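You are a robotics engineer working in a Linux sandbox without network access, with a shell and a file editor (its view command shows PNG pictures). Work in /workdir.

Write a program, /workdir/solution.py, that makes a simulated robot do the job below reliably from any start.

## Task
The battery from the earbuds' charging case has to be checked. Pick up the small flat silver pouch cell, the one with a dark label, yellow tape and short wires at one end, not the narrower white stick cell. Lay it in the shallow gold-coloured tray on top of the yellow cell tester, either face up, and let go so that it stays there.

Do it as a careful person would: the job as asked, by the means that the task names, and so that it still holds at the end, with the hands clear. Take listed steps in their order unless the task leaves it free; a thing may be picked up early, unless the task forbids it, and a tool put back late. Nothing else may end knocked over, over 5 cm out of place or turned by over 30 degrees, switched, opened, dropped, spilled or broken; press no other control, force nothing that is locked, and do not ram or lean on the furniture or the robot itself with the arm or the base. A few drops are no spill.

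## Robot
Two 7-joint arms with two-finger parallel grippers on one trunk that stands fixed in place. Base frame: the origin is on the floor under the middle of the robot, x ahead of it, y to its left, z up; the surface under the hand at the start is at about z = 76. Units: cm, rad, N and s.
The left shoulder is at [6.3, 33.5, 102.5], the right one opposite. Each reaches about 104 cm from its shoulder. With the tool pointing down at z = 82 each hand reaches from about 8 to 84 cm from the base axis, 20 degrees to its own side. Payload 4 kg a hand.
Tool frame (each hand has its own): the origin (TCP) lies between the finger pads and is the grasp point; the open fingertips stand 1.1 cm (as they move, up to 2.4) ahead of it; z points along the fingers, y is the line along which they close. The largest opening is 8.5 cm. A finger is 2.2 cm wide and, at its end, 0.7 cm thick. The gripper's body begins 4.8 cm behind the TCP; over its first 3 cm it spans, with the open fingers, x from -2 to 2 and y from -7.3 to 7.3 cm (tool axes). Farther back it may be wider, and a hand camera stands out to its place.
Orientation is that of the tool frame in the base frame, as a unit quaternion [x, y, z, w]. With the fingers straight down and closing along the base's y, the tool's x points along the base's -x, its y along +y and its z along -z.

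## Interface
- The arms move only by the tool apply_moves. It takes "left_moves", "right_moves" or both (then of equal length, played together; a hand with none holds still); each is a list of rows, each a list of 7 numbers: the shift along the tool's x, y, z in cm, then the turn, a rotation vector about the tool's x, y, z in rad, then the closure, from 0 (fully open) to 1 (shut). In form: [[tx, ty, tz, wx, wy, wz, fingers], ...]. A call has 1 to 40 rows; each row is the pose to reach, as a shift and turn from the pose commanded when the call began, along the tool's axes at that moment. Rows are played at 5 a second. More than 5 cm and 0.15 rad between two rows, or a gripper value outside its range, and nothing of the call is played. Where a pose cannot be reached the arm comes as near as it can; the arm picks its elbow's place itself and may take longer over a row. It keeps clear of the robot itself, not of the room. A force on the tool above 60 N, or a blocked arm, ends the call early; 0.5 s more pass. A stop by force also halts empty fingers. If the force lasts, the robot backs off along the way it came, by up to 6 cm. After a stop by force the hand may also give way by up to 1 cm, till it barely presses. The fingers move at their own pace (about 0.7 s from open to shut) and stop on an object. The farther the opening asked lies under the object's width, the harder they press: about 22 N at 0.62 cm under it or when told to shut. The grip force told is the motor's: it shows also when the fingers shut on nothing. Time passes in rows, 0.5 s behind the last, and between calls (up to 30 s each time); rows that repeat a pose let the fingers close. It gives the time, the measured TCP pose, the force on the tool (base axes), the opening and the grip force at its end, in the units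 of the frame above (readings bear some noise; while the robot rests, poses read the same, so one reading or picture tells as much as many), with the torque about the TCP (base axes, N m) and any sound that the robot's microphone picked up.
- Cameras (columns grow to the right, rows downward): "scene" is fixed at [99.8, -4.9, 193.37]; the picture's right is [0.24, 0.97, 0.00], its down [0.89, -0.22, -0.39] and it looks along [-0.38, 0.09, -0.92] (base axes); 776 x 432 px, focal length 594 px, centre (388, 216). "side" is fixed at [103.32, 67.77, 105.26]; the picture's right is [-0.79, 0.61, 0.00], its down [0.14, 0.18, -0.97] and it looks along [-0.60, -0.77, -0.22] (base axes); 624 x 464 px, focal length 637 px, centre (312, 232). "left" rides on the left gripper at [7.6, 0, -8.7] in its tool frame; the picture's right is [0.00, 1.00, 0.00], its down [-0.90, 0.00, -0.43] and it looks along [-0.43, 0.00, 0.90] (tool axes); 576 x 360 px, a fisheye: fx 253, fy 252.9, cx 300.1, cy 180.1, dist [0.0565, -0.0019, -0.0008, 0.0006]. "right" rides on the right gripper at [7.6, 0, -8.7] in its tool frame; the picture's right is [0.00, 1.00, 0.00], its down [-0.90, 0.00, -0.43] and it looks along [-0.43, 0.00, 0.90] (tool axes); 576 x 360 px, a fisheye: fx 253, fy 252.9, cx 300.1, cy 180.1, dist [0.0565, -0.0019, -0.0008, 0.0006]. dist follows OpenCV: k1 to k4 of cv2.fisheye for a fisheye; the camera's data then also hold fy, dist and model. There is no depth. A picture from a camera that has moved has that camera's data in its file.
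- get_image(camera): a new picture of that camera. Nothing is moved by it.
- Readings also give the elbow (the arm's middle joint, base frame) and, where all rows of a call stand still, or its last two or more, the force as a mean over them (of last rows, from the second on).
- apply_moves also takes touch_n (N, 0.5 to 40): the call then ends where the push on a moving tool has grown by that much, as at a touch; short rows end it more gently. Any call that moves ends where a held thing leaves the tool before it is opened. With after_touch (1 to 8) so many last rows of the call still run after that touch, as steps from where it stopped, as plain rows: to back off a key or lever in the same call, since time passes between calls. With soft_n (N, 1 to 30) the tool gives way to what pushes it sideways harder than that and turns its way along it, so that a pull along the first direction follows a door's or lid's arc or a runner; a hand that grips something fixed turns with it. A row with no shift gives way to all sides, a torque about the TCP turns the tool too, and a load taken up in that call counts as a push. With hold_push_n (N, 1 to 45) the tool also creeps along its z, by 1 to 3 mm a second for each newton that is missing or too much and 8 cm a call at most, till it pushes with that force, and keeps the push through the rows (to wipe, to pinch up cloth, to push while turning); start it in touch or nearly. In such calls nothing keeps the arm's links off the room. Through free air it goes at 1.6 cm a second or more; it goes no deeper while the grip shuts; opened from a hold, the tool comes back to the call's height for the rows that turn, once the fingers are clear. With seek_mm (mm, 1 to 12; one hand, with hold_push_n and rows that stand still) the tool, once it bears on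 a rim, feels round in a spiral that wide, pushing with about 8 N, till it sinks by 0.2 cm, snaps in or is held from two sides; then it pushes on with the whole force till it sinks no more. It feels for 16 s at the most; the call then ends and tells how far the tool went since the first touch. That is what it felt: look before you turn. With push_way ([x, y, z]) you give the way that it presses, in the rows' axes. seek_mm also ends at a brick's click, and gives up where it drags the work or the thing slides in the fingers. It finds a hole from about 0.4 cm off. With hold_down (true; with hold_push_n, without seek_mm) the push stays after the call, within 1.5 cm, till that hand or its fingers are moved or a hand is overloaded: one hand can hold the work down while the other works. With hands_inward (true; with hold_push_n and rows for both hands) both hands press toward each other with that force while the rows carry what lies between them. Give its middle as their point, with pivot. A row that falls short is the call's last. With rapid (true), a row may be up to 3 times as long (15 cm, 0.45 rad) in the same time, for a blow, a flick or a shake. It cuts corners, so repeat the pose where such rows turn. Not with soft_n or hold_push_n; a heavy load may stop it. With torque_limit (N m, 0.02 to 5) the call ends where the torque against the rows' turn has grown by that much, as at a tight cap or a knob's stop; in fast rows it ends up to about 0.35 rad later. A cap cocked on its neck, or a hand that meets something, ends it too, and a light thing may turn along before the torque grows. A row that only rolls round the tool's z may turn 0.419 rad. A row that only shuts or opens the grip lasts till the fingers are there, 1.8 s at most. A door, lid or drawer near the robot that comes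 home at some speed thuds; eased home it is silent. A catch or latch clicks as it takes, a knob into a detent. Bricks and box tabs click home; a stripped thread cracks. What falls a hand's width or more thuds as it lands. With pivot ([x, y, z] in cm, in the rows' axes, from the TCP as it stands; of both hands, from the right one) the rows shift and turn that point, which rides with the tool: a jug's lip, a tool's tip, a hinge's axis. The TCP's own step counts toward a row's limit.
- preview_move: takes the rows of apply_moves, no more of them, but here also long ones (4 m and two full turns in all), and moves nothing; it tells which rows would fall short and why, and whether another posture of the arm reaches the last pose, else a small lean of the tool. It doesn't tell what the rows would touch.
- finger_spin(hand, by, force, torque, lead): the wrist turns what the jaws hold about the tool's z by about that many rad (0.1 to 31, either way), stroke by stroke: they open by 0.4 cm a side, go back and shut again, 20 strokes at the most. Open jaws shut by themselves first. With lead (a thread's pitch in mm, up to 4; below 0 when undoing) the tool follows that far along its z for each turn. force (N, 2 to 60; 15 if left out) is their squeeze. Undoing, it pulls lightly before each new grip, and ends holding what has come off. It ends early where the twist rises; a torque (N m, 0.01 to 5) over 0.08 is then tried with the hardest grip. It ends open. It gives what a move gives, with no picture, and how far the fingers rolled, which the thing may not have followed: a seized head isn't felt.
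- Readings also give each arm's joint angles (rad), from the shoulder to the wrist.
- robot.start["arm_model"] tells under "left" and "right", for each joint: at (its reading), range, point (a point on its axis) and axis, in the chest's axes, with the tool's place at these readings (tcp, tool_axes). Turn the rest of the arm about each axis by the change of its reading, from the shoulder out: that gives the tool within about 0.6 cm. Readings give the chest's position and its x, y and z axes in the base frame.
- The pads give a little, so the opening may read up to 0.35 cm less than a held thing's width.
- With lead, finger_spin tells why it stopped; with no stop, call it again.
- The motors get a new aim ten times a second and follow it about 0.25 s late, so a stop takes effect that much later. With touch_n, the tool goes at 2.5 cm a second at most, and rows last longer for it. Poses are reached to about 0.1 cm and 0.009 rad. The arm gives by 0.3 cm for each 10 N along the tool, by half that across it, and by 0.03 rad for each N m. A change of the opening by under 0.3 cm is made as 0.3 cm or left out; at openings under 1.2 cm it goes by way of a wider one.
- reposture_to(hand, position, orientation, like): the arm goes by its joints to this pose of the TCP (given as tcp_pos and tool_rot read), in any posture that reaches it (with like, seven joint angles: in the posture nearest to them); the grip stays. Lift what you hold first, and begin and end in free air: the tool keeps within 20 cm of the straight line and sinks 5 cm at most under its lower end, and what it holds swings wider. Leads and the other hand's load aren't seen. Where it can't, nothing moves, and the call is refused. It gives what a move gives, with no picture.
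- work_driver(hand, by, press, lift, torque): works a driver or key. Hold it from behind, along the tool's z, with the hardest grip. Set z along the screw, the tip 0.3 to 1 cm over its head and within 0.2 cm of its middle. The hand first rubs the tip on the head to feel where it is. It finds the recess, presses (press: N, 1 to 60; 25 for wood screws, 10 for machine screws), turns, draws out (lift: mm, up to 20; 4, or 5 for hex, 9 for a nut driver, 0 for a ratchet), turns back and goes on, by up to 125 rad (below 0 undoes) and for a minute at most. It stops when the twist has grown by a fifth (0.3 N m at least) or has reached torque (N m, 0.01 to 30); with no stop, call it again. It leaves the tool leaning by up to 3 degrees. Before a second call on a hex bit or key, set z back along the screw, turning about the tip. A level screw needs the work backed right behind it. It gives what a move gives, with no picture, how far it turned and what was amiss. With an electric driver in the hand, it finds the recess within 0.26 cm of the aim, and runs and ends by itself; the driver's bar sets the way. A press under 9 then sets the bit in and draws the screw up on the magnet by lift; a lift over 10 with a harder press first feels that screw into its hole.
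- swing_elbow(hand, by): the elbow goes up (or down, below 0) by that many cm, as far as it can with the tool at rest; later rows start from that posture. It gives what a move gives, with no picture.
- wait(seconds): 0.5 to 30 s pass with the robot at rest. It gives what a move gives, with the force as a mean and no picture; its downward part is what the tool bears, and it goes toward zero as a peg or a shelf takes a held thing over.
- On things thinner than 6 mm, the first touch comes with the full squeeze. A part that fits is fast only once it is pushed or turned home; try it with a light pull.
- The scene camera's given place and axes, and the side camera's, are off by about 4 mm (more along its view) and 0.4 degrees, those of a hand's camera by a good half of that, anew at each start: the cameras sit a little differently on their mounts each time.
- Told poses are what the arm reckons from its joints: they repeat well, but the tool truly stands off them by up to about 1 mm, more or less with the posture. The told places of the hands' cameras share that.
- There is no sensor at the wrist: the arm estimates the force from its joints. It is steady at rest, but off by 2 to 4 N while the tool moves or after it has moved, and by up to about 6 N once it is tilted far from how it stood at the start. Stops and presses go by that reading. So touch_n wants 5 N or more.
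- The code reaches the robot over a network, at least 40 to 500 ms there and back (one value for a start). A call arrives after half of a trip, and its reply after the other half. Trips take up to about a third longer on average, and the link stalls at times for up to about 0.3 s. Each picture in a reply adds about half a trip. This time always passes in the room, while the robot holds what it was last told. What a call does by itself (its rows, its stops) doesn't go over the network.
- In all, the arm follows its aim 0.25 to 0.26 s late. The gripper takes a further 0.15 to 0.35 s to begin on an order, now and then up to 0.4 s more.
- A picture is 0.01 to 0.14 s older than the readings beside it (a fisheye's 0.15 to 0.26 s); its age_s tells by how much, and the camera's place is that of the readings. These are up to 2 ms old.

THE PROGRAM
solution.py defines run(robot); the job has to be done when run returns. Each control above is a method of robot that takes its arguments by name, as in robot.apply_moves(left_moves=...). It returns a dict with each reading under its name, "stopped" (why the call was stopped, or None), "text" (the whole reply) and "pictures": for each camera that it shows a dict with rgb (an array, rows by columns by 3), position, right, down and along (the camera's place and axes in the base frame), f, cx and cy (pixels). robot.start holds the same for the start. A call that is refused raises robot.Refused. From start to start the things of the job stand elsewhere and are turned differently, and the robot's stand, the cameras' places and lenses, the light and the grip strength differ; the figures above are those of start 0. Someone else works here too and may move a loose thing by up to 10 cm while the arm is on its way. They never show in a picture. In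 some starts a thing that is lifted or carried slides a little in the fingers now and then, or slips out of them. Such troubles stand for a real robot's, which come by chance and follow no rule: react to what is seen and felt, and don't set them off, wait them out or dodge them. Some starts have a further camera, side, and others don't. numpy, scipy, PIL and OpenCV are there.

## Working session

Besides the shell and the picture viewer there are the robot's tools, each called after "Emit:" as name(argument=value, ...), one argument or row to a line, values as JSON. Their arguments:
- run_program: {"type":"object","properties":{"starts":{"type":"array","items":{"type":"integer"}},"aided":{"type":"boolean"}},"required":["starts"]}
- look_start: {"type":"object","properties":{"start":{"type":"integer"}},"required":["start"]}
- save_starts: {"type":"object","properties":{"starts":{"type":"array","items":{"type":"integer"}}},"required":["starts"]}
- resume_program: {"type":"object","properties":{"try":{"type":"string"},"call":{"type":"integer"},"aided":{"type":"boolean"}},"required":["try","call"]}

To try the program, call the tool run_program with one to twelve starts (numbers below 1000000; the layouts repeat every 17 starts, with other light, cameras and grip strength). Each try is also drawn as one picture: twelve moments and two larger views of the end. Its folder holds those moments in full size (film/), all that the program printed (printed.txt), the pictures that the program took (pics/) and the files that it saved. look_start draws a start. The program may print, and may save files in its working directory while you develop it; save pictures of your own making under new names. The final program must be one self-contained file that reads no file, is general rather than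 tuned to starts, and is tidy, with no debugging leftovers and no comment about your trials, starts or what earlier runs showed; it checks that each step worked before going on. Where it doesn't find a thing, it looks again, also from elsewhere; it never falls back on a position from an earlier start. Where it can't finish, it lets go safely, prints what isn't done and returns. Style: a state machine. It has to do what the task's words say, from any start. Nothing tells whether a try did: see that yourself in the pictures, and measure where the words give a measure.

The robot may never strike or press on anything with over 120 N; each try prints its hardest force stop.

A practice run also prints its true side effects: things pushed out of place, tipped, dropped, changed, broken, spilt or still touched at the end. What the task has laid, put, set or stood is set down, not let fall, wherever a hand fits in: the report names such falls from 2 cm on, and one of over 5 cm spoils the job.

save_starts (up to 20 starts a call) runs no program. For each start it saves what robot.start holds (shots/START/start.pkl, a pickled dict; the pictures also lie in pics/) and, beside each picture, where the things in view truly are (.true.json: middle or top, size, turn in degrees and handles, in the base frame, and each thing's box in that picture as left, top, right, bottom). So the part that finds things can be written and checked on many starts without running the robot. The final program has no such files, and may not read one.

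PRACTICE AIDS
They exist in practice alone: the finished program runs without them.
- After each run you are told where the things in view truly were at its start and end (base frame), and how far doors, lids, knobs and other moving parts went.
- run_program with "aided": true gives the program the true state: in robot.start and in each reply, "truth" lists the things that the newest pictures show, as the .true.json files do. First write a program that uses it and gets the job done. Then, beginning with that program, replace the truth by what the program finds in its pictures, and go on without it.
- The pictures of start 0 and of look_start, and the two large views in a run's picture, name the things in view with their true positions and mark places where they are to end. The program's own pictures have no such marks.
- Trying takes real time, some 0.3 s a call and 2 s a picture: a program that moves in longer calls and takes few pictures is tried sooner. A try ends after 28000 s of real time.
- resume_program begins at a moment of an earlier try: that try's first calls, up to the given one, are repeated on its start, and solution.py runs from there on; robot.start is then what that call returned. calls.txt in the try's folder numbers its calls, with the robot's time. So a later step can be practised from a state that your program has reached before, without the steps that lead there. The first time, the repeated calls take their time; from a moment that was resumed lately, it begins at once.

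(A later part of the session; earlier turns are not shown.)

View /tmp/m5319.png

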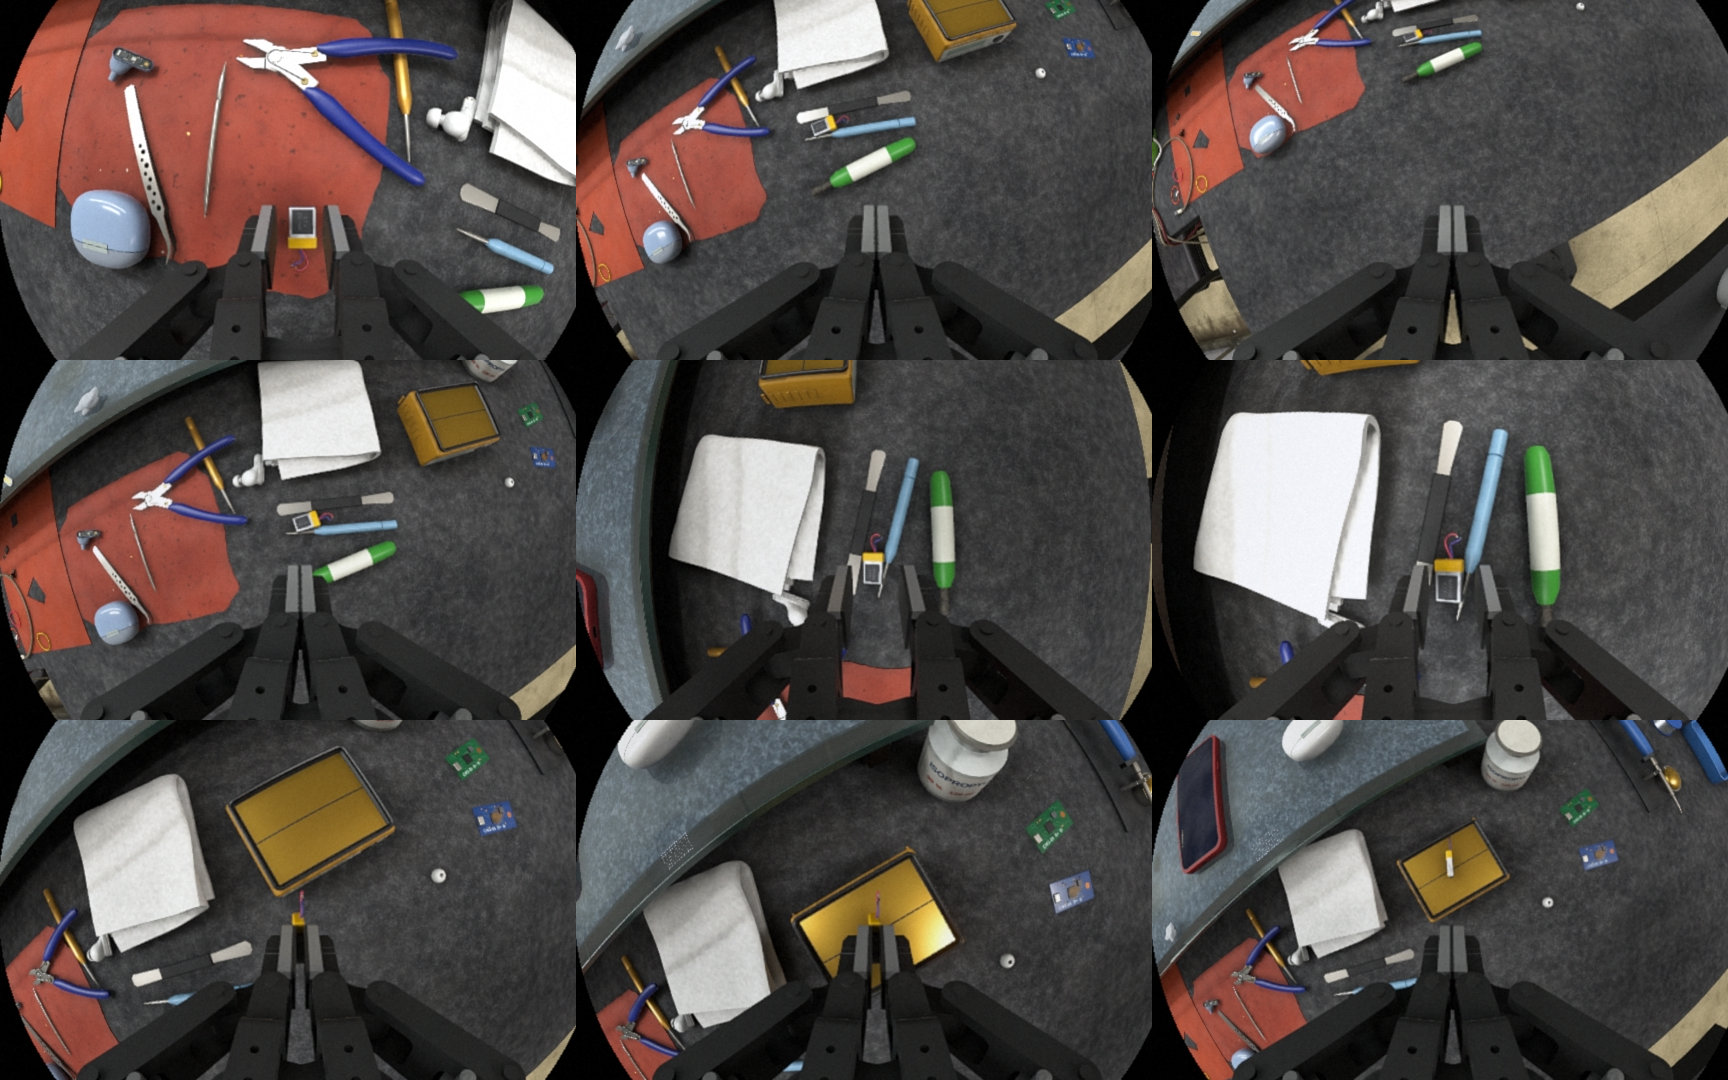

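View /workdir/runs/027_start5319/film.png

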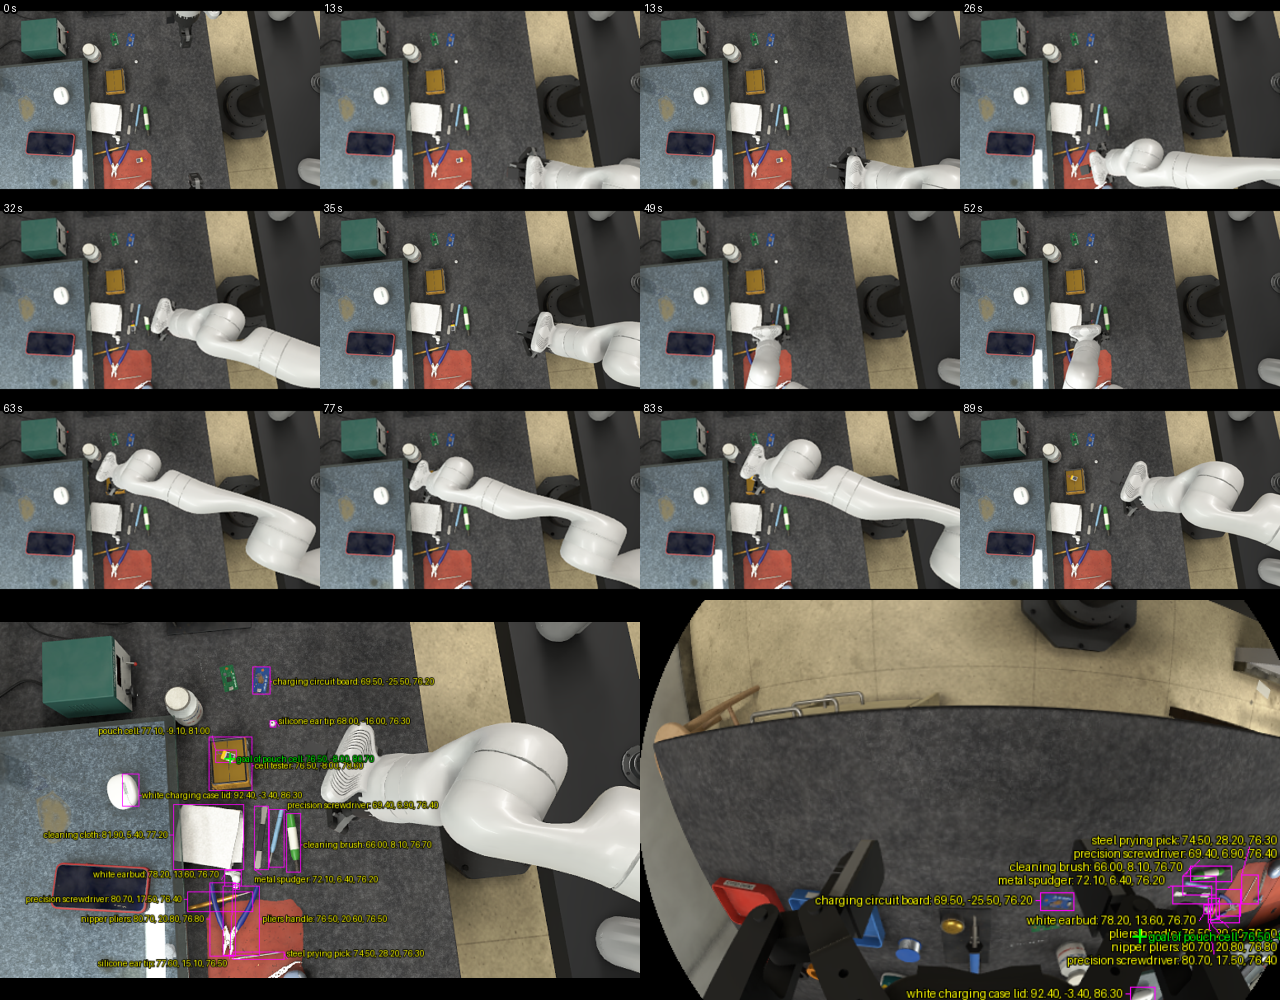

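Emit:
run_program(
  starts=[70001,70002,70003,70004,70005,70006,70007,70008,70009,70010,70011,70012],
)

```text
start 70001: the program ran to its end; ended at 51 s after 35 calls; force stops 0; side effects: none; picture: runs/028_start70001/film.png
truly, at the start (base frame, cm): pouch cell middle [65.3, 18.0, 76.4], turned 101.0 degrees; cell tester tray top [71.5, -13.0, 80.7], turned -90.0 degrees; silicone ear tip middle [63.0, -21.0, 76.3], turned -98.0 degrees; blue charging case lid middle [61.4, 29.3, 77.4], turned to -0.0 degrees (shut 0.0, open 105.0); charging circuit board middle [64.5, -30.5, 76.2], turned -104.0 degrees; cell test button middle [68.0, -15.9, 78.4], slid to -0.0 (shut 0.0, open 0.2); earbud charging case middle [63.8, 29.4, 77.4], turned 93.0 degrees; tweezer leaf middle [67.8, 27.7, 76.5], turned to 3.0 degrees (shut 0.0, open 3.0); tweezers middle [67.0, 27.5, 76.2], turned -152.0 degrees; cell tester middle [71.5, -13.0, 78.6], turned -90.0 degrees; steel prying pick middle [69.5, 23.2, 76.3], turned 1.0 degrees; cleaning brush middle [61.0, 3.1, 76.7], turned -88.0 degrees; torn rubber mat middle [69.8, 24.7, 76.1], turned -90.0 degrees; charging circuit board middle [71.0, -31.5, 76.2], turned -82.0 degrees; pliers handle middle [71.5, 15.6, 76.5], turned to -0.0 degrees (shut 0.0, open 25.0); precision screwdriver middle [64.6, 1.9, 76.4], turned 76.0 degrees
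truly, at the end (base frame, cm): pouch cell middle [71.2, -12.9, 81.0], turned 144.0 degrees; cell tester tray top [71.5, -13.0, 80.7], turned -90.0 degrees; cleaning brush middle [61.0, 3.1, 76.7], turned -88.0 degrees; precision screwdriver middle [64.6, 1.9, 76.4], turned 76.0 degrees; metal spudger middle [67.2, 1.5, 76.2], turned -102.0 degrees; cell tester middle [71.5, -13.0, 78.6], turned -90.0 degrees; white earbud middle [73.2, 8.6, 76.7], turned 162.0 degrees; silicone ear tip middle [72.6, 10.1, 76.5], turned 162.0 degrees; silicone ear tip middle [63.0, -21.0, 76.3], turned -98.0 degrees; cleaning cloth middle [76.9, 0.4, 77.2], its own corners [[73.3, 7.0, 76.3], [72.8, 6.4, 76.9], [71.1, 5.9, 77.2], [73.3, 7.0, 78.0]], 28% lying open; pliers handle middle [71.5, 15.6, 76.5], turned to -0.0 degrees (shut 0.0, open 25.0); nipper pliers middle [75.7, 15.8, 76.8], turned -101.0 degrees; precision screwdriver middle [75.7, 12.5, 76.4], turned -171.0 degrees; charging circuit board middle [64.5, -30.5, 76.2], turned -104.0 degrees; white charging case lid middle [87.4, -8.4, 86.3], turned to -0.0 degrees (shut 0.0, open 105.0); steel prying pick middle [69.5, 23.2, 76.3], turned 1.0 degrees
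truly, parts that move: blue charging case lid turns from 0 (shut) to 105 (open) degrees: -0 at the start, -0 to -0 on the way, -0 at the end; cell test button slides from 0 (shut) to 2 (open) mm: -0 at the start, -0 to -0 on the way, -0 at the end; tweezer leaf turns from 0 (shut) to 3 (open) degrees: 3 at the start, 3 to 3 on the way, 3 at the end; pliers handle turns from 0 (shut) to 25 (open) degrees: -0 at the start, -0 to -0 on the way, -0 at the end; white charging case lid turns from 0 (shut) to 105 (open) degrees: -0 at the start, -0 to -0 on the way, -0 at the end; soldering heat dial turns from 0 (shut) to 270 (open) degrees: 0 at the start, 0 to 0 on the way, 0 at the end
Done: the pouch cell lies in the tester's tray.

start 70002: the program ran to its end; ended at 67 s after 36 calls; force stops 0; side effects: none; picture: runs/028_start70002/film.png
truly, at the start (base frame, cm): pouch cell middle [63.1, 24.6, 76.4], turned -9.0 degrees; cell tester tray top [71.5, -8.0, 80.7], turned -90.0 degrees; blue charging case lid middle [61.4, 34.3, 77.4], turned to -0.0 degrees (shut 0.0, open 105.0); earbud charging case middle [63.8, 34.4, 77.4], turned 93.0 degrees; tweezer leaf middle [67.8, 32.7, 76.5], turned to 3.0 degrees (shut 0.0, open 3.0); tweezers middle [67.0, 32.5, 76.2], turned -152.0 degrees; silicone ear tip middle [63.0, -16.0, 76.3], turned -98.0 degrees; steel prying pick middle [69.5, 28.2, 76.3], turned 1.0 degrees; torn rubber mat middle [69.8, 29.7, 76.1], turned -90.0 degrees; cleaning brush middle [61.0, 8.1, 76.7], turned -88.0 degrees; pliers handle middle [71.5, 20.6, 76.5], turned to -0.0 degrees (shut 0.0, open 25.0); charging circuit board middle [64.5, -25.5, 76.2], turned -104.0 degrees; earbud circuit board middle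 [74.1, 34.6, 77.3], turned 75.0 degrees; precision screwdriver middle [64.6, 6.9, 76.4], turned 76.0 degrees; opened earbud middle [73.6, 35.2, 76.7], turned 75.0 degrees; silicone ear tip middle [72.6, 15.1, 76.5], turned 162.0 degrees
truly, at the end (base frame, cm): pouch cell middle [71.9, -8.2, 81.0], turned -32.0 degrees; cell tester tray top [71.5, -8.0, 80.7], turned -90.0 degrees; cleaning brush middle [61.0, 8.1, 76.7], turned -88.0 degrees; precision screwdriver middle [64.6, 6.9, 76.4], turned 76.0 degrees; metal spudger middle [67.2, 6.4, 76.2], turned -102.0 degrees; cell tester middle [71.5, -8.0, 78.6], turned -90.0 degrees; white earbud middle [73.2, 13.6, 76.7], turned 162.0 degrees; silicone ear tip middle [63.0, -16.0, 76.3], turned -98.0 degrees; silicone ear tip middle [72.6, 15.1, 76.5], turned 162.0 degrees; cleaning cloth middle [76.9, 5.4, 77.2], its own corners [[73.3, 11.9, 76.3], [72.8, 11.4, 76.9], [71.1, 10.9, 77.2], [73.3, 12.0, 78.0]], 28% lying open; pliers handle middle [71.5, 20.6, 76.5], turned to -0.0 degrees (shut 0.0, open 25.0); nipper pliers middle [75.7, 20.8, 76.8], turned -101.0 degrees; precision screwdriver middle [75.7, 17.5, 76.4], turned -171.0 degrees; white charging case lid middle [87.4, -3.4, 86.3], turned to -0.0 degrees (shut 0.0, open 105.0); charging circuit board middle [64.5, -25.5, 76.2], turned -104.0 degrees; steel prying pick middle [69.5, 28.2, 76.3], turned 1.0 degrees
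truly, parts that move: blue charging case lid turns from 0 (shut) to 105 (open) degrees: -0 at the start, -0 to -0 on the way, -0 at the end; tweezer leaf turns from 0 (shut) to 3 (open) degrees: 3 at the start, 3 to 3 on the way, 3 at the end; pliers handle turns from 0 (shut) to 25 (open) degrees: -0 at the start, -0 to -0 on the way, -0 at the end; white charging case lid turns from 0 (shut) to 105 (open) degrees: -0 at the start, -0 to -0 on the way, -0 at the end
Done: the pouch cell lies in the tester's tray.

start 70003: the program ran to its end; ended at 65 s after 36 calls; force stops 0; side effects: none; picture: runs/028_start70003/film.png
truly, at the start (base frame, cm): pouch cell middle [72.5, 20.2, 76.4], turned 105.0 degrees; cell tester tray top [76.5, -13.0, 80.7], turned -90.0 degrees; silicone ear tip middle [68.0, -21.0, 76.3], turned -98.0 degrees; blue charging case lid middle [66.4, 29.3, 77.4], turned to -0.0 degrees (shut 0.0, open 105.0); cell test button middle [73.0, -15.9, 78.4], slid to -0.0 (shut 0.0, open 0.2); earbud charging case middle [68.8, 29.4, 77.4], turned 93.0 degrees; cell tester middle [76.5, -13.0, 78.6], turned -90.0 degrees; cleaning brush middle [66.0, 3.1, 76.7], turned -88.0 degrees; charging circuit board middle [69.5, -30.5, 76.2], turned -104.0 degrees; precision screwdriver middle [69.6, 1.9, 76.4], turned 76.0 degrees; tweezer leaf middle [72.8, 27.7, 76.5], turned to 3.0 degrees (shut 0.0, open 3.0); tweezers middle [72.0, 27.5, 76.2], turned -152.0 degrees; steel prying pick middle [74.5, 23.2, 76.3], turned 1.0 degrees; torn rubber mat middle [74.8, 24.7, 76.1], turned -90.0 degrees; metal spudger middle [72.2, 1.4, 76.2], turned -102.0 degrees; pliers handle middle [76.5, 15.6, 76.5], turned to -0.0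 degrees (shut 0.0, open 25.0)
truly, at the end (base frame, cm): pouch cell middle [76.2, -12.9, 81.0], turned 147.0 degrees; cell tester tray top [76.5, -13.0, 80.7], turned -90.0 degrees; cleaning brush middle [66.0, 3.1, 76.7], turned -88.0 degrees; precision screwdriver middle [69.6, 1.9, 76.4], turned 76.0 degrees; metal spudger middle [72.2, 1.4, 76.2], turned -102.0 degrees; cell test button middle [73.0, -15.9, 78.4], slid to -0.0 (shut 0.0, open 0.2); cell tester middle [76.5, -13.0, 78.6], turned -90.0 degrees; white earbud middle [78.2, 8.6, 76.7], turned 162.0 degrees; silicone ear tip middle [68.0, -21.0, 76.3], turned -98.0 degrees; silicone ear tip middle [77.6, 10.1, 76.5], turned 162.0 degrees; cleaning cloth middle [81.9, 0.4, 77.2], its own corners [[78.3, 6.9, 76.3], [77.8, 6.4, 76.9], [76.1, 5.9, 77.2], [78.3, 7.0, 78.0]], 28% lying open; pliers handle middle [76.5, 15.6, 76.5], turned to -0.0 degrees (shut 0.0, open 25.0); nipper pliers middle [80.7, 15.8, 76.8], turned -101.0 degrees; precision screwdriver middle [80.7, 12.5, 76.4], turned -171.0 degrees; white charging case lid middle [92.4, -8.4, 86.3], turned to -0.0 degrees (shut 0.0, open 105.0); steel prying pick middle [74.5, 23.2, 76.3], turned 1.0 degrees
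truly, parts that move: blue charging case lid turns from 0 (shut) to 105 (open) degrees: -0 at the start, -0 to -0 on the way, -0 at the end; cell test button slides from 0 (shut) to 2 (open) mm: -0 at the start, -0 to -0 on the way, -0 at the end; tweezer leaf turns from 0 (shut) to 3 (open) degrees: 3 at the start, 3 to 3 on the way, 3 at the end; pliers handle turns from 0 (shut) to 25 (open) degrees: -0 at the start, -0 to -0 on the way, -0 at the end; white charging case lid turns from 0 (shut) to 105 (open) degrees: -0 at the start, -0 to -0 on the way, -0 at the end; soldering heat dial turns from 0 (shut) to 270 (open) degrees: 0 at the start, 0 to 0 on the way, 0 at the end
Done: the pouch cell lies in the tester's tray.

start 70004: the program ran to its end; ended at 63 s after 35 calls; force stops 0; side effects: none; picture: runs/028_start70004/film.png
truly, at the start (base frame, cm): pouch cell middle [69.4, 22.2, 76.4], turned -172.0 degrees; cell tester tray top [76.5, -8.0, 80.7], turned -90.0 degrees; silicone ear tip middle [68.0, -16.0, 76.3], turned -98.0 degrees; cell test button middle [73.0, -10.9, 78.4], slid to -0.0 (shut 0.0, open 0.2); charging circuit board middle [69.5, -25.5, 76.2], turned -104.0 degrees; blue charging case lid middle [66.4, 34.3, 77.4], turned to -0.0 degrees (shut 0.0, open 105.0); cleaning brush middle [66.0, 8.1, 76.7], turned -88.0 degrees; cell tester middle [76.5, -8.0, 78.6], turned -90.0 degrees; earbud charging case middle [68.8, 34.4, 77.4], turned 93.0 degrees; precision screwdriver middle [69.6, 6.9, 76.4], turned 76.0 degrees; tweezer leaf middle [72.8, 32.7, 76.5], turned to 3.0 degrees (shut 0.0, open 3.0); steel prying pick middle [74.5, 28.2, 76.3], turned 1.0 degrees; charging circuit board middle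 [76.0, -26.5, 76.2], turned -82.0 degrees; tweezers middle [72.0, 32.5, 76.2], turned -152.0 degrees; pliers handle middle [76.5, 20.6, 76.5], turned to -0.0 degrees (shut 0.0, open 25.0); torn rubber mat middle [74.8, 29.7, 76.1], turned -90.0 degrees
truly, at the end (base frame, cm): pouch cell middle [76.4, -7.8, 81.0], turned 150.0 degrees; cell tester tray top [76.5, -8.0, 80.7], turned -90.0 degrees; cleaning brush middle [66.0, 8.1, 76.7], turned -88.0 degrees; precision screwdriver middle [69.6, 6.9, 76.4], turned 76.0 degrees; metal spudger middle [72.2, 6.4, 76.2], turned -102.0 degrees; cell test button middle [73.0, -10.9, 78.4], slid to -0.0 (shut 0.0, open 0.2); cell tester middle [76.5, -8.0, 78.6], turned -90.0 degrees; silicone ear tip middle [68.0, -16.0, 76.3], turned -98.0 degrees; white earbud middle [78.2, 13.6, 76.7], turned 162.0 degrees; silicone ear tip middle [77.6, 15.1, 76.5], turned 162.0 degrees; cleaning cloth middle [81.9, 5.4, 77.2], its own corners [[78.3, 11.9, 76.3], [77.8, 11.4, 76.9], [76.1, 10.9, 77.2], [78.3, 12.0, 78.0]], 28% lying open; pliers handle middle [76.5, 20.6, 76.5], turned to -0.0 degrees (shut 0.0, open 25.0); nipper pliers middle [80.7, 20.8, 76.8], turned -101.0 degrees; precision screwdriver middle [80.7, 17.5, 76.4], turned -171.0 degrees; white charging case lid middle [92.4, -3.4, 86.3], turned to -0.0 degrees (shut 0.0, open 105.0); charging circuit board middle [69.5, -25.5, 76.2], turned -104.0 degrees
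truly, parts that move: cell test button slides from 0 (shut) to 2 (open) mm: -0 at the start, -0 to -0 on the way, -0 at the end; blue charging case lid turns from 0 (shut) to 105 (open) degrees: -0 at the start, -0 to -0 on the way, -0 at the end; tweezer leaf turns from 0 (shut) to 3 (open) degrees: 3 at the start, 3 to 3 on the way, 3 at the end; pliers handle turns from 0 (shut) to 25 (open) degrees: -0 at the start, -0 to -0 on the way, -0 at the end; white charging case lid turns from 0 (shut) to 105 (open) degrees: -0 at the start, -0 to -0 on the way, -0 at the end
Done: the pouch cell lies in the tester's tray.

start 70005: the program ran to its end; ended at 61 s after 35 calls; force stops 0; side effects: none; picture: runs/028_start70005/film.png
truly, at the start (base frame, cm): pouch cell middle [67.3, 21.2, 76.4], turned -162.0 degrees; cell tester tray top [71.5, -8.0, 80.7], turned -90.0 degrees; blue charging case lid middle [61.4, 34.3, 77.4], turned to -0.0 degrees (shut 0.0, open 105.0); earbud charging case middle [63.8, 34.4, 77.4], turned 93.0 degrees; tweezer leaf middle [67.8, 32.7, 76.5], turned to 3.0 degrees (shut 0.0, open 3.0); tweezers middle [67.0, 32.5, 76.2], turned -152.0 degrees; steel prying pick middle [69.5, 28.2, 76.3], turned 1.0 degrees; torn rubber mat middle [69.8, 29.7, 76.1], turned -90.0 degrees; earbud circuit board middle [74.0, 34.6, 77.3], turned 75.0 degrees; opened earbud middle [73.6, 35.2, 76.7], turned 75.0 degrees; pliers handle middle [71.5, 20.6, 76.5], turned to -0.0 degrees (shut 0.0, open 25.0); rubber band middle [63.9, 52.1, 76.4]; silicone ear tip middle [63.0, -16.0, 76.3], turned -98.0 degrees; earbud stem cover middle [81.7, 38.9, 85.1], turned 48.0 degrees; rubber band middle [63.2, 53.6, 76.3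]; cell test button middle [68.0, -10.9, 78.4], slid to -0.0 (shut 0.0, open 0.2)
truly, at the end (base frame, cm): pouch cell middle [71.2, -7.7, 81.0], turned 148.0 degrees; cell tester tray top [71.5, -8.0, 80.7], turned -90.0 degrees; cleaning brush middle [61.0, 8.1, 76.7], turned -88.0 degrees; precision screwdriver middle [64.6, 6.9, 76.4], turned 76.0 degrees; metal spudger middle [67.2, 6.5, 76.2], turned -102.0 degrees; cell tester middle [71.5, -8.0, 78.6], turned -90.0 degrees; white earbud middle [73.2, 13.6, 76.7], turned 162.0 degrees; silicone ear tip middle [63.0, -16.0, 76.3], turned -98.0 degrees; silicone ear tip middle [72.6, 15.1, 76.5], turned 162.0 degrees; cleaning cloth middle [76.9, 5.4, 77.2], its own corners [[73.3, 12.0, 76.3], [72.8, 11.4, 76.9], [71.1, 10.9, 77.2], [73.3, 12.0, 78.0]], 28% lying open; pliers handle middle [71.5, 20.6, 76.5], turned to -0.0 degrees (shut 0.0, open 25.0); nipper pliers middle [75.7, 20.8, 76.8], turned -101.0 degrees; precision screwdriver middle [75.7, 17.5, 76.4], turned -171.0 degrees; white charging case lid middle [87.4, -3.4, 86.3], turned to -0.0 degrees (shut 0.0, open 105.0); charging circuit board middle [64.5, -25.5, 76.2], turned -104.0 degrees; steel prying pick middle [69.5, 28.2, 76.3], turned 1.0 degrees
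truly, parts that move: blue charging case lid turns from 0 (shut) to 105 (open) degrees: -0 at the start, -0 to -0 on the way, -0 at the end; tweezer leaf turns from 0 (shut) to 3 (open) degrees: 3 at the start, 3 to 3 on the way, 3 at the end; pliers handle turns from 0 (shut) to 25 (open) degrees: -0 at the start, -0 to -0 on the way, -0 at the end; cell test button slides from 0 (shut) to 2 (open) mm: -0 at the start, -0 to -0 on the way, -0 at the end; white charging case lid turns from 0 (shut) to 105 (open) degrees: -0 at the start, -0 to -0 on the way, -0 at the end; soldering heat dial turns from 0 (shut) to 270 (open) degrees: 0 at the start, 0 to 0 on the way, 0 at the end
Done: the pouch cell lies in the tester's tray.

start 70006: the program ran to its end; ended at 51 s after 35 calls; force stops 0; side effects: none; picture: runs/028_start70006/film.png
truly, at the start (base frame, cm): pouch cell middle [64.5, 26.2, 76.4], turned 180.0 degrees; cell tester tray top [71.5, -8.0, 80.7], turned -90.0 degrees; silicone ear tip middle [63.0, -16.0, 76.3], turned -98.0 degrees; charging circuit board middle [64.5, -25.5, 76.2], turned -104.0 degrees; cell test button middle [68.0, -10.9, 78.4], slid to -0.0 (shut 0.0, open 0.2); cell tester middle [71.5, -8.0, 78.6], turned -90.0 degrees; charging circuit board middle [71.0, -26.5, 76.2], turned -82.0 degrees; blue charging case lid middle [61.4, 34.3, 77.4], turned to -0.0 degrees (shut 0.0, open 105.0); earbud charging case middle [63.8, 34.4, 77.4], turned 93.0 degrees; alcohol dispenser middle [79.5, -20.0, 79.9], turned -90.0 degrees; precision screwdriver middle [64.6, 6.9, 76.4], turned 76.0 degrees; cleaning brush middle [61.0, 8.1, 76.7], turned -88.0 degrees; tweezer leaf middle [67.8, 32.7,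 76.5], turned to 3.0 degrees (shut 0.0, open 3.0); tweezers middle [67.0, 32.5, 76.2], turned -152.0 degrees; length of solder wire middle [77.1, -30.1, 76.0], turned -80.0 degrees; metal spudger middle [67.2, 6.5, 76.2], turned -102.0 degrees
truly, at the end (base frame, cm): pouch cell middle [71.1, -7.8, 81.0], turned 147.0 degrees; cell tester tray top [71.5, -8.0, 80.7], turned -90.0 degrees; cleaning brush middle [61.0, 8.1, 76.7], turned -88.0 degrees; precision screwdriver middle [64.6, 6.9, 76.4], turned 76.0 degrees; metal spudger middle [67.2, 6.5, 76.2], turned -102.0 degrees; cell tester middle [71.5, -8.0, 78.6], turned -90.0 degrees; white earbud middle [73.2, 13.6, 76.7], turned 162.0 degrees; silicone ear tip middle [63.0, -16.0, 76.3], turned -98.0 degrees; silicone ear tip middle [72.6, 15.1, 76.5], turned 162.0 degrees; cleaning cloth middle [76.9, 5.4, 77.2], its own corners [[73.3, 12.0, 76.3], [72.8, 11.4, 76.9], [71.1, 10.9, 77.2], [73.3, 12.0, 78.0]], 28% lying open; pliers handle middle [71.5, 20.6, 76.5], turned to -0.0 degrees (shut 0.0, open 25.0); nipper pliers middle [75.7, 20.8, 76.8], turned -101.0 degrees; precision screwdriver middle [75.7, 17.5, 76.4], turned -171.0 degrees; white charging case lid middle [87.4, -3.4, 86.3], turned to -0.0 degrees (shut 0.0, open 105.0); charging circuit board middle [64.5, -25.5, 76.2], turned -104.0 degrees; steel prying pick middle [69.5, 28.0, 76.3], turned -2.0 degrees
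truly, parts that move: cell test button slides from 0 (shut) to 2 (open) mm: -0 at the start, -0 to -0 on the way, -0 at the end; blue charging case lid turns from 0 (shut) to 105 (open) degrees: -0 at the start, -0 to -0 on the way, -0 at the end; tweezer leaf turns from 0 (shut) to 3 (open) degrees: 3 at the start, 3 to 3 on the way, 3 at the end; pliers handle turns from 0 (shut) to 25 (open) degrees: -0 at the start, -0 to -0 on the way, -0 at the end; white charging case lid turns from 0 (shut) to 105 (open) degrees: -0 at the start, -0 to -0 on the way, -0 at the end; soldering heat dial turns from 0 (shut) to 270 (open) degrees: 0 at the start, 0 to 0 on the way, 0 at the end
Done: the pouch cell lies in the tester's tray.

start 70007: the program ran to its end; ended at 59 s after 35 calls; force stops 0; side effects: none; picture: runs/028_start70007/film.png
truly, at the start (base frame, cm): pouch cell middle [71.8, 19.2, 76.4], turned -164.0 degrees; cell tester tray top [76.5, -13.0, 80.7], turned -90.0 degrees; silicone ear tip middle [68.0, -21.0, 76.3], turned -98.0 degrees; cell test button middle [73.0, -15.9, 78.4], slid to -0.0 (shut 0.0, open 0.2); cleaning brush middle [66.0, 3.1, 76.7], turned -88.0 degrees; cell tester middle [76.5, -13.0, 78.6], turned -90.0 degrees; precision screwdriver middle [69.6, 1.9, 76.4], turned 76.0 degrees; charging circuit board middle [69.5, -30.5, 76.2], turned -104.0 degrees; braided usb plug middle [67.1, 58.3, 76.3], turned -6.0 degrees; metal spudger middle [72.2, 1.4, 76.2], turned -102.0 degrees; rubber band middle [69.7, 57.3, 76.1]; braided usb cable middle [69.2, 58.5, 74.0]; charging circuit board middle [76.0, -31.5, 76.2], turned -82.0 degrees; usb mains adapter middle [55.0, 47.1, 66.5], turned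 180.0 degrees; rubber band middle [71.3, 58.1, 76.1]; rubber band middle [68.2, 48.5, 76.3]
truly, at the end (base frame, cm): pouch cell middle [76.6, -12.9, 81.0], turned 146.0 degrees; cell tester tray top [76.5, -13.0, 80.7], turned -90.0 degrees; cleaning brush middle [66.0, 3.1, 76.7], turned -88.0 degrees; precision screwdriver middle [69.6, 1.9, 76.4], turned 76.0 degrees; metal spudger middle [72.2, 1.4, 76.2], turned -102.0 degrees; cell tester middle [76.5, -13.0, 78.6], turned -90.0 degrees; white earbud middle [78.2, 8.6, 76.7], turned 162.0 degrees; silicone ear tip middle [68.0, -21.0, 76.3], turned -98.0 degrees; silicone ear tip middle [77.6, 10.1, 76.5], turned 162.0 degrees; cleaning cloth middle [81.9, 0.4, 77.2], its own corners [[78.3, 6.9, 76.3], [77.8, 6.4, 76.9], [76.1, 5.9, 77.2], [78.3, 7.0, 78.0]], 28% lying open; pliers handle middle [76.5, 15.6, 76.5], turned to -0.0 degrees (shut 0.0, open 25.0); nipper pliers middle [80.7, 15.8, 76.8], turned -101.0 degrees; precision screwdriver middle [80.7, 12.5, 76.4], turned -171.0 degrees; white charging case lid middle [92.4, -8.4, 86.3], turned to -0.0 degrees (shut 0.0, open 105.0); steel prying pick middle [74.5, 23.2, 76.3], turned 1.0 degrees; cotton wad middle [87.6, 19.5, 85.4]
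truly, parts that move: cell test button slides from 0 (shut) to 2 (open) mm: -0 at the start, -0 to -0 on the way, -0 at the end; blue charging case lid turns from 0 (shut) to 105 (open) degrees: -0 at the start, -0 to -0 on the way, -0 at the end; tweezer leaf turns from 0 (shut) to 3 (open) degrees: 3 at the start, 3 to 3 on the way, 3 at the end; pliers handle turns from 0 (shut) to 25 (open) degrees: -0 at the start, -0 to -0 on the way, -0 at the end; white charging case lid turns from 0 (shut) to 105 (open) degrees: -0 at the start, -0 to -0 on the way, -0 at the end; soldering heat dial turns from 0 (shut) to 270 (open) degrees: 0 at the start, 0 to 0 on the way, 0 at the end
Done: the pouch cell lies in the tester's tray.

start 70008: the program ran to its end; ended at 59 s after 35 calls; force stops 0; side effects: none; picture: runs/028_start70008/film.png
truly, at the start (base frame, cm): pouch cell middle [68.8, 20.8, 76.4], turned 153.0 degrees; cell tester tray top [76.5, -13.0, 80.7], turned -90.0 degrees; blue charging case lid middle [66.4, 29.3, 77.4], turned to -0.0 degrees (shut 0.0, open 105.0); silicone ear tip middle [68.0, -21.0, 76.3], turned -98.0 degrees; earbud charging case middle [68.8, 29.4, 77.4], turned 93.0 degrees; cell test button middle [73.0, -15.9, 78.4], slid to -0.0 (shut 0.0, open 0.2); charging circuit board middle [69.5, -30.5, 76.2], turned -104.0 degrees; tweezer leaf middle [72.8, 27.7, 76.5], turned to 3.0 degrees (shut 0.0, open 3.0); tweezers middle [72.0, 27.5, 76.2], turned -152.0 degrees; cell tester middle [76.5, -13.0, 78.6], turned -90.0 degrees; steel prying pick middle [74.5, 23.2, 76.3], turned 1.0 degrees; torn rubber mat middle [74.8, 24.7, 76.1], turned -90.0 degrees; charging circuit board middle [76.0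, -31.5, 76.2], turned -82.0 degrees; cleaning brush middle [66.0, 3.1, 76.7], turned -88.0 degrees; rubber band middle [68.9, 47.1, 76.4]; precision screwdriver middle [69.6, 1.9, 76.4], turned 76.0 degrees
truly, at the end (base frame, cm): pouch cell middle [76.4, -12.9, 81.0], turned 146.0 degrees; cell tester tray top [76.5, -13.0, 80.7], turned -90.0 degrees; cleaning brush middle [66.0, 3.1, 76.7], turned -88.0 degrees; precision screwdriver middle [69.6, 1.9, 76.4], turned 76.0 degrees; metal spudger middle [72.2, 1.5, 76.2], turned -102.0 degrees; cell tester middle [76.5, -13.0, 78.6], turned -90.0 degrees; white earbud middle [78.2, 8.6, 76.7], turned 162.0 degrees; silicone ear tip middle [68.0, -21.0, 76.3], turned -98.0 degrees; silicone ear tip middle [77.6, 10.1, 76.5], turned 162.0 degrees; cleaning cloth middle [81.9, 0.4, 77.2], its own corners [[78.3, 7.0, 76.3], [77.8, 6.4, 76.9], [76.1, 5.9, 77.2], [78.3, 7.0, 78.0]], 28% lying open; pliers handle middle [76.5, 15.6, 76.5], turned to -0.0 degrees (shut 0.0, open 25.0); nipper pliers middle [80.7, 15.8, 76.8], turned -101.0 degrees; precision screwdriver middle [80.7, 12.5, 76.4], turned -171.0 degrees; white charging case lid middle [92.4, -8.4, 86.3], turned to -0.0 degrees (shut 0.0, open 105.0); steel prying pick middle [74.5, 23.2, 76.3], turned 1.0 degrees; cotton wad middle [87.6, 19.5, 85.4]
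truly, parts that move: blue charging case lid turns from 0 (shut) to 105 (open) degrees: -0 at the start, -0 to -0 on the way, -0 at the end; cell test button slides from 0 (shut) to 2 (open) mm: -0 at the start, -0 to -0 on the way, -0 at the end; tweezer leaf turns from 0 (shut) to 3 (open) degrees: 3 at the start, 3 to 3 on the way, 3 at the end; pliers handle turns from 0 (shut) to 25 (open) degrees: -0 at the start, -0 to -0 on the way, -0 at the end; white charging case lid turns from 0 (shut) to 105 (open) degrees: -0 at the start, -0 to -0 on the way, -0 at the end; soldering heat dial turns from 0 (shut) to 270 (open) degrees: 0 at the start, 0 to 0 on the way, 0 at the end
Done: the pouch cell lies in the tester's tray.

start 70009: the program ran to its end; ended at 54 s after 35 calls; force stops 0; side effects: none; picture: runs/028_start70009/film.png
truly, at the start (base frame, cm): pouch cell middle [70.5, 24.0, 76.4], turned -73.0 degrees; cell tester tray top [76.5, -8.0, 80.7], turned -90.0 degrees; silicone ear tip middle [68.0, -16.0, 76.3], turned -98.0 degrees; blue charging case lid middle [66.4, 34.3, 77.4], turned to -0.0 degrees (shut 0.0, open 105.0); charging circuit board middle [69.5, -25.5, 76.2], turned -104.0 degrees; cell test button middle [73.0, -10.9, 78.4], slid to -0.0 (shut 0.0, open 0.2); earbud charging case middle [68.8, 34.4, 77.4], turned 93.0 degrees; cell tester middle [76.5, -8.0, 78.6], turned -90.0 degrees; tweezer leaf middle [72.8, 32.7, 76.5], turned to 3.0 degrees (shut 0.0, open 3.0); charging circuit board middle [76.0, -26.5, 76.2], turned -82.0 degrees; cleaning brush middle [66.0, 8.1, 76.7], turned -88.0 degrees; tweezers middle [72.0, 32.5, 76.2], turned -152.0 degrees; steel prying pick middle [74.5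, 28.2, 76.3], turned 1.0 degrees; torn rubber mat middle [74.8, 29.7, 76.1], turned -90.0 degrees; pliers handle middle [76.5, 20.6, 76.5], turned to -0.0 degrees (shut 0.0, open 25.0); precision screwdriver middle [69.6, 6.9, 76.4], turned 76.0 degrees
truly, at the end (base frame, cm): pouch cell middle [76.9, -8.2, 81.0], turned -30.0 degrees; cell tester tray top [76.5, -8.0, 80.7], turned -90.0 degrees; cleaning brush middle [66.0, 8.1, 76.7], turned -88.0 degrees; precision screwdriver middle [69.6, 6.9, 76.4], turned 76.0 degrees; metal spudger middle [72.2, 6.4, 76.2], turned -102.0 degrees; cell test button middle [73.0, -10.9, 78.4], slid to -0.0 (shut 0.0, open 0.2); cell tester middle [76.5, -8.0, 78.6], turned -90.0 degrees; silicone ear tip middle [68.0, -16.0, 76.3], turned -98.0 degrees; white earbud middle [78.2, 13.6, 76.7], turned 162.0 degrees; silicone ear tip middle [77.6, 15.1, 76.5], turned 162.0 degrees; cleaning cloth middle [81.9, 5.4, 77.2], its own corners [[78.3, 11.9, 76.3], [77.8, 11.4, 76.9], [76.1, 10.9, 77.2], [78.3, 12.0, 78.0]], 28% lying open; pliers handle middle [76.5, 20.6, 76.5], turned to -0.0 degrees (shut 0.0, open 25.0); nipper pliers middle [80.7, 20.8, 76.8], turned -101.0 degrees; precision screwdriver middle [80.7, 17.5, 76.4], turned -171.0 degrees; white charging case lid middle [92.4, -3.4, 86.3], turned to -0.0 degrees (shut 0.0, open 105.0); steel prying pick middle [74.5, 28.2, 76.3], turned 1.0 degrees
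truly, parts that move: blue charging case lid turns from 0 (shut) to 105 (open) degrees: -0 at the start, -0 to -0 on the way, -0 at the end; cell test button slides from 0 (shut) to 2 (open) mm: -0 at the start, -0 to -0 on the way, -0 at the end; tweezer leaf turns from 0 (shut) to 3 (open) degrees: 3 at the start, 3 to 3 on the way, 3 at the end; pliers handle turns from 0 (shut) to 25 (open) degrees: -0 at the start, -0 to -0 on the way, -0 at the end; white charging case lid turns from 0 (shut) to 105 (open) degrees: -0 at the start, -0 to -0 on the way, -0 at the end
Done: the pouch cell lies in the tester's tray.

start 70010: the program ran to its end; ended at 71 s after 49 calls; force stops 0; side effects: none; picture: runs/028_start70010/film.png
truly, at the start (base frame, cm): pouch cell middle [70.0, 20.5, 76.4], turned -122.0 degrees; cell tester tray top [76.5, -13.0, 80.7], turned -90.0 degrees; silicone ear tip middle [68.0, -21.0, 76.3], turned -98.0 degrees; cell test button middle [73.0, -15.9, 78.4], slid to -0.0 (shut 0.0, open 0.2); charging circuit board middle [69.5, -30.5, 76.2], turned -104.0 degrees; cell tester middle [76.5, -13.0, 78.6], turned -90.0 degrees; cleaning brush middle [66.0, 3.1, 76.7], turned -88.0 degrees; blue charging case lid middle [66.4, 29.3, 77.4], turned to -0.0 degrees (shut 0.0, open 105.0); precision screwdriver middle [69.6, 1.9, 76.4], turned 76.0 degrees; earbud charging case middle [68.8, 29.4, 77.4], turned 93.0 degrees; metal spudger middle [72.2, 1.4, 76.2], turned -102.0 degrees; charging circuit board middle [76.0, -31.5, 76.2], turned -82.0 degrees; tweezer leaf middle [72.8, 27.7, 76.5], turned to 3.0 degrees (shut 0.0, open 3.0); tweezers middle [72.0, 27.5, 76.2], turned -152.0 degrees; steel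 prying pick middle [74.5, 23.2, 76.3], turned 1.0 degrees; torn rubber mat middle [74.8, 24.7, 76.1], turned -90.0 degrees
truly, at the end (base frame, cm): pouch cell middle [76.8, -13.2, 81.0], turned -33.0 degrees; cell tester tray top [76.5, -13.0, 80.7], turned -90.0 degrees; cleaning brush middle [66.0, 3.1, 76.7], turned -88.0 degrees; precision screwdriver middle [69.6, 1.9, 76.4], turned 76.0 degrees; metal spudger middle [72.2, 1.4, 76.2], turned -102.0 degrees; cell tester middle [76.5, -13.0, 78.6], turned -90.0 degrees; white earbud middle [78.2, 8.6, 76.7], turned 162.0 degrees; silicone ear tip middle [68.0, -21.0, 76.3], turned -98.0 degrees; silicone ear tip middle [77.6, 10.1, 76.5], turned 162.0 degrees; cleaning cloth middle [81.9, 0.4, 77.2], its own corners [[78.3, 6.9, 76.3], [77.8, 6.4, 76.9], [76.1, 5.9, 77.2], [78.3, 7.0, 78.0]], 28% lying open; pliers handle middle [76.5, 15.6, 76.5], turned to -0.0 degrees (shut 0.0, open 25.0); nipper pliers middle [80.7, 15.8, 76.8], turned -101.0 degrees; precision screwdriver middle [80.7, 12.5, 76.4], turned -171.0 degrees; white charging case lid middle [92.4, -8.4, 86.3], turned to -0.0 degrees (shut 0.0, open 105.0); steel prying pick middle [74.5, 23.2, 76.3], turned 1.0 degrees; cotton wad middle [87.6, 19.5, 85.4]
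truly, parts that move: cell test button slides from 0 (shut) to 2 (open) mm: -0 at the start, -0 to -0 on the way, -0 at the end; blue charging case lid turns from 0 (shut) to 105 (open) degrees: -0 at the start, -0 to -0 on the way, -0 at the end; tweezer leaf turns from 0 (shut) to 3 (open) degrees: 3 at the start, 3 to 3 on the way, 3 at the end; pliers handle turns from 0 (shut) to 25 (open) degrees: -0 at the start, -0 to -0 on the way, -0 at the end; white charging case lid turns from 0 (shut) to 105 (open) degrees: -0 at the start, -0 to -0 on the way, -0 at the end; soldering heat dial turns from 0 (shut) to 270 (open) degrees: 0 at the start, 0 to 0 on the way, 0 at the end
Setback: the cell slipped out of the fingers
Done: the pouch cell lies in the tester's tray.

start 70011: the program ran to its end; ended at 56 s after 35 calls; force stops 0; side effects: none; picture: runs/028_start70011/film.png
truly, at the start (base frame, cm): pouch cell middle [70.7, 15.5, 76.4], turned 39.0 degrees; cell tester tray top [76.5, -18.0, 80.7], turned -90.0 degrees; silicone ear tip middle [68.0, -26.0, 76.3], turned -98.0 degrees; cell test button middle [73.0, -20.9, 78.4], slid to -0.0 (shut 0.0, open 0.2); charging circuit board middle [69.5, -35.5, 76.2], turned -104.0 degrees; cell tester middle [76.5, -18.0, 78.6], turned -90.0 degrees; charging circuit board middle [76.0, -36.5, 76.2], turned -82.0 degrees; precision screwdriver middle [69.6, -3.1, 76.4], turned 76.0 degrees; cleaning brush middle [66.0, -1.9, 76.7], turned -88.0 degrees; metal spudger middle [72.2, -3.6, 76.2], turned -102.0 degrees; alcohol dispenser middle [84.5, -30.0, 79.9], turned -90.0 degrees; blue charging case lid middle [66.4, 24.3, 77.4], turned to -0.0 degrees (shut 0.0, open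 105.0); earbud charging case middle [68.8, 24.4, 77.4], turned 93.0 degrees; length of solder wire middle [82.1, -40.2, 76.0], turned -80.0 degrees; cleaning cloth middle [81.9, -4.6, 77.2], its own corners [[78.3, 1.9, 76.3], [77.8, 1.4, 76.9], [76.1, 0.9, 77.2], [78.3, 2.0, 78.0]], 28% lying open; tweezer leaf middle [72.8, 22.7, 76.5], turned to 3.0 degrees (shut 0.0, open 3.0)
truly, at the end (base frame, cm): pouch cell middle [76.6, -18.0, 81.0], turned -36.0 degrees; cell tester tray top [76.5, -18.0, 80.7], turned -90.0 degrees; cleaning brush middle [66.0, -1.9, 76.7], turned -88.0 degrees; precision screwdriver middle [69.6, -3.1, 76.4], turned 76.0 degrees; metal spudger middle [72.2, -3.6, 76.2], turned -102.0 degrees; cell tester middle [76.5, -18.0, 78.6], turned -90.0 degrees; white earbud middle [78.2, 3.6, 76.7], turned 162.0 degrees; silicone ear tip middle [77.6, 5.1, 76.5], turned 162.0 degrees; cleaning cloth middle [81.9, -4.6, 77.2], its own corners [[78.3, 1.9, 76.3], [77.8, 1.4, 76.9], [76.1, 0.9, 77.2], [78.3, 2.0, 78.0]], 28% lying open; silicone ear tip middle [68.0, -26.0, 76.3], turned -98.0 degrees; pliers handle middle [76.5, 10.6, 76.5], turned to -0.0 degrees (shut 0.0, open 25.0); nipper pliers middle [80.7, 10.8, 76.8], turned -101.0 degrees; precision screwdriver middle [80.7, 7.5, 76.4], turned -171.0 degrees; steel prying pick middle [74.5, 18.2, 76.3], turned 1.0 degrees; white charging case lid middle [92.4, -13.4, 86.3], turned to -0.0 degrees (shut 0.0, open 105.0); cotton wad middle [87.6, 14.5, 85.4]
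truly, parts that move: cell test button slides from 0 (shut) to 2 (open) mm: -0 at the start, -0 to -0 on the way, -0 at the end; blue charging case lid turns from 0 (shut) to 105 (open) degrees: -0 at the start, -0 to -0 on the way, -0 at the end; tweezer leaf turns from 0 (shut) to 3 (open) degrees: 3 at the start, 3 to 3 on the way, 3 at the end; pliers handle turns from 0 (shut) to 25 (open) degrees: -0 at the start, -0 to -0 on the way, -0 at the end; white charging case lid turns from 0 (shut) to 105 (open) degrees: -0 at the start, -0 to -0 on the way, -0 at the end
Done: the pouch cell lies in the tester's tray.

start 70012: the program ran to its end; ended at 54 s after 35 calls; force stops 0; side effects: none; picture: runs/028_start70012/film.png
truly, at the start (base frame, cm): pouch cell middle [73.2, 18.1, 76.4], turned -31.0 degrees; cell tester tray top [76.5, -13.0, 80.7], turned -90.0 degrees; silicone ear tip middle [68.0, -21.0, 76.3], turned -98.0 degrees; charging circuit board middle [69.5, -30.5, 76.2], turned -104.0 degrees; cell test button middle [73.0, -15.9, 78.4], slid to -0.0 (shut 0.0, open 0.2); charging circuit board middle [76.0, -31.5, 76.2], turned -82.0 degrees; cell tester middle [76.5, -13.0, 78.6], turned -90.0 degrees; alcohol dispenser middle [84.5, -25.0, 79.9], turned -90.0 degrees; length of solder wire middle [82.1, -35.2, 76.0], turned -80.0 degrees; soldering iron stand middle [79.2, -46.6, 78.1], turned 180.0 degrees; soldering iron middle [78.4, -45.0, 79.4], turned 180.0 degrees; precision screwdriver middle [69.6, 1.9, 76.4], turned 76.0 degrees; braided usb plug middle [67.1, 58.3, 76.3], turned -6.0 degrees; cleaning brush middle [66.0, 3.1, 76.7], turned -88.0 degrees; metal spudger middle [72.2, 1.4, 76.2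], turned -102.0 degrees; rubber band middle [69.7, 57.3, 76.1]
truly, at the end (base frame, cm): pouch cell middle [76.7, -13.2, 81.0], turned -34.0 degrees; cell tester tray top [76.5, -13.0, 80.7], turned -90.0 degrees; cleaning brush middle [66.0, 3.1, 76.7], turned -88.0 degrees; precision screwdriver middle [69.6, 1.9, 76.4], turned 76.0 degrees; metal spudger middle [72.2, 1.4, 76.2], turned -102.0 degrees; cell tester middle [76.5, -13.0, 78.6], turned -90.0 degrees; white earbud middle [78.2, 8.6, 76.7], turned 162.0 degrees; silicone ear tip middle [68.0, -21.0, 76.3], turned -98.0 degrees; silicone ear tip middle [77.6, 10.1, 76.5], turned 162.0 degrees; cleaning cloth middle [81.9, 0.4, 77.2], its own corners [[78.3, 6.9, 76.3], [77.8, 6.4, 76.9], [76.1, 5.9, 77.2], [78.3, 7.0, 78.0]], 28% lying open; pliers handle middle [76.5, 15.6, 76.5], turned to -0.0 degrees (shut 0.0, open 25.0); nipper pliers middle [80.7, 15.8, 76.8], turned -101.0 degrees; precision screwdriver middle [80.7, 12.5, 76.4], turned -171.0 degrees; white charging case lid middle [92.4, -8.4, 86.3], turned to -0.0 degrees (shut 0.0, open 105.0); steel prying pick middle [74.5, 23.2, 76.3], turned 1.0 degrees; cotton wad middle [87.6, 19.5, 85.4]
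truly, parts that move: cell test button slides from 0 (shut) to 2 (open) mm: -0 at the start, -0 to -0 on the way, -0 at the end; blue charging case lid turns from 0 (shut) to 105 (open) degrees: -0 at the start, -0 to -0 on the way, -0 at the end; tweezer leaf turns from 0 (shut) to 3 (open) degrees: 3 at the start, 3 to 3 on the way, 3 at the end; pliers handle turns from 0 (shut) to 25 (open) degrees: -0 at the start, -0 to -0 on the way, -0 at the end; white charging case lid turns from 0 (shut) to 105 (open) degrees: -0 at the start, -0 to -0 on the way, -0 at the end
Done: the pouch cell lies in the tester's tray.
```

```bash
cd /workdir && python - <<'E'
import glob
from PIL import Image, ImageDraw
im=Image.new('RGB',(4*360,3*300))
for i,d in enumerate(sorted(glob.glob('runs/028_start*'))):
    f=sorted(glob.glob(d+'/pics/*_left.png'))[-1]
    c=Image.open(f).crop((210,25,390,175)).resize((360,300),Image.LANCZOS)
    ImageDraw.Draw(c).text((4,4),d[-5:],fill='white')
    im.paste(c,((i%4)*360,(i//4)*300))
im.save('/tmp/ends.png')
a=sorted(glob.glob('runs/028_start70010/pics/*_left.png'))[1:]
b=sorted(glob.glob('runs/028_start70006/pics/*_left.png'))[1:]
fs=[a[3],a[4],a[6],b[3]]
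im=Image.new('RGB',(1152,720))
for i,f in enumerate(fs): im.paste(Image.open(f),((i%2)*576,(i//2)*360))
im.save('/tmp/two.png')
E
grep -l slipped runs/02[5-8]_start*/printed.txt; grep -h Setback runs/02[5-8]_start*/printed.txt | sort | uniq -c; grep -c "open(\|pickle\|truth" solution.py
```

```text
runs/025_start107/printed.txt
runs/025_start109/printed.txt
runs/027_start5319/printed.txt
runs/028_start70010/printed.txt
      4 Setback: the cell slipped out of the fingers
0
```

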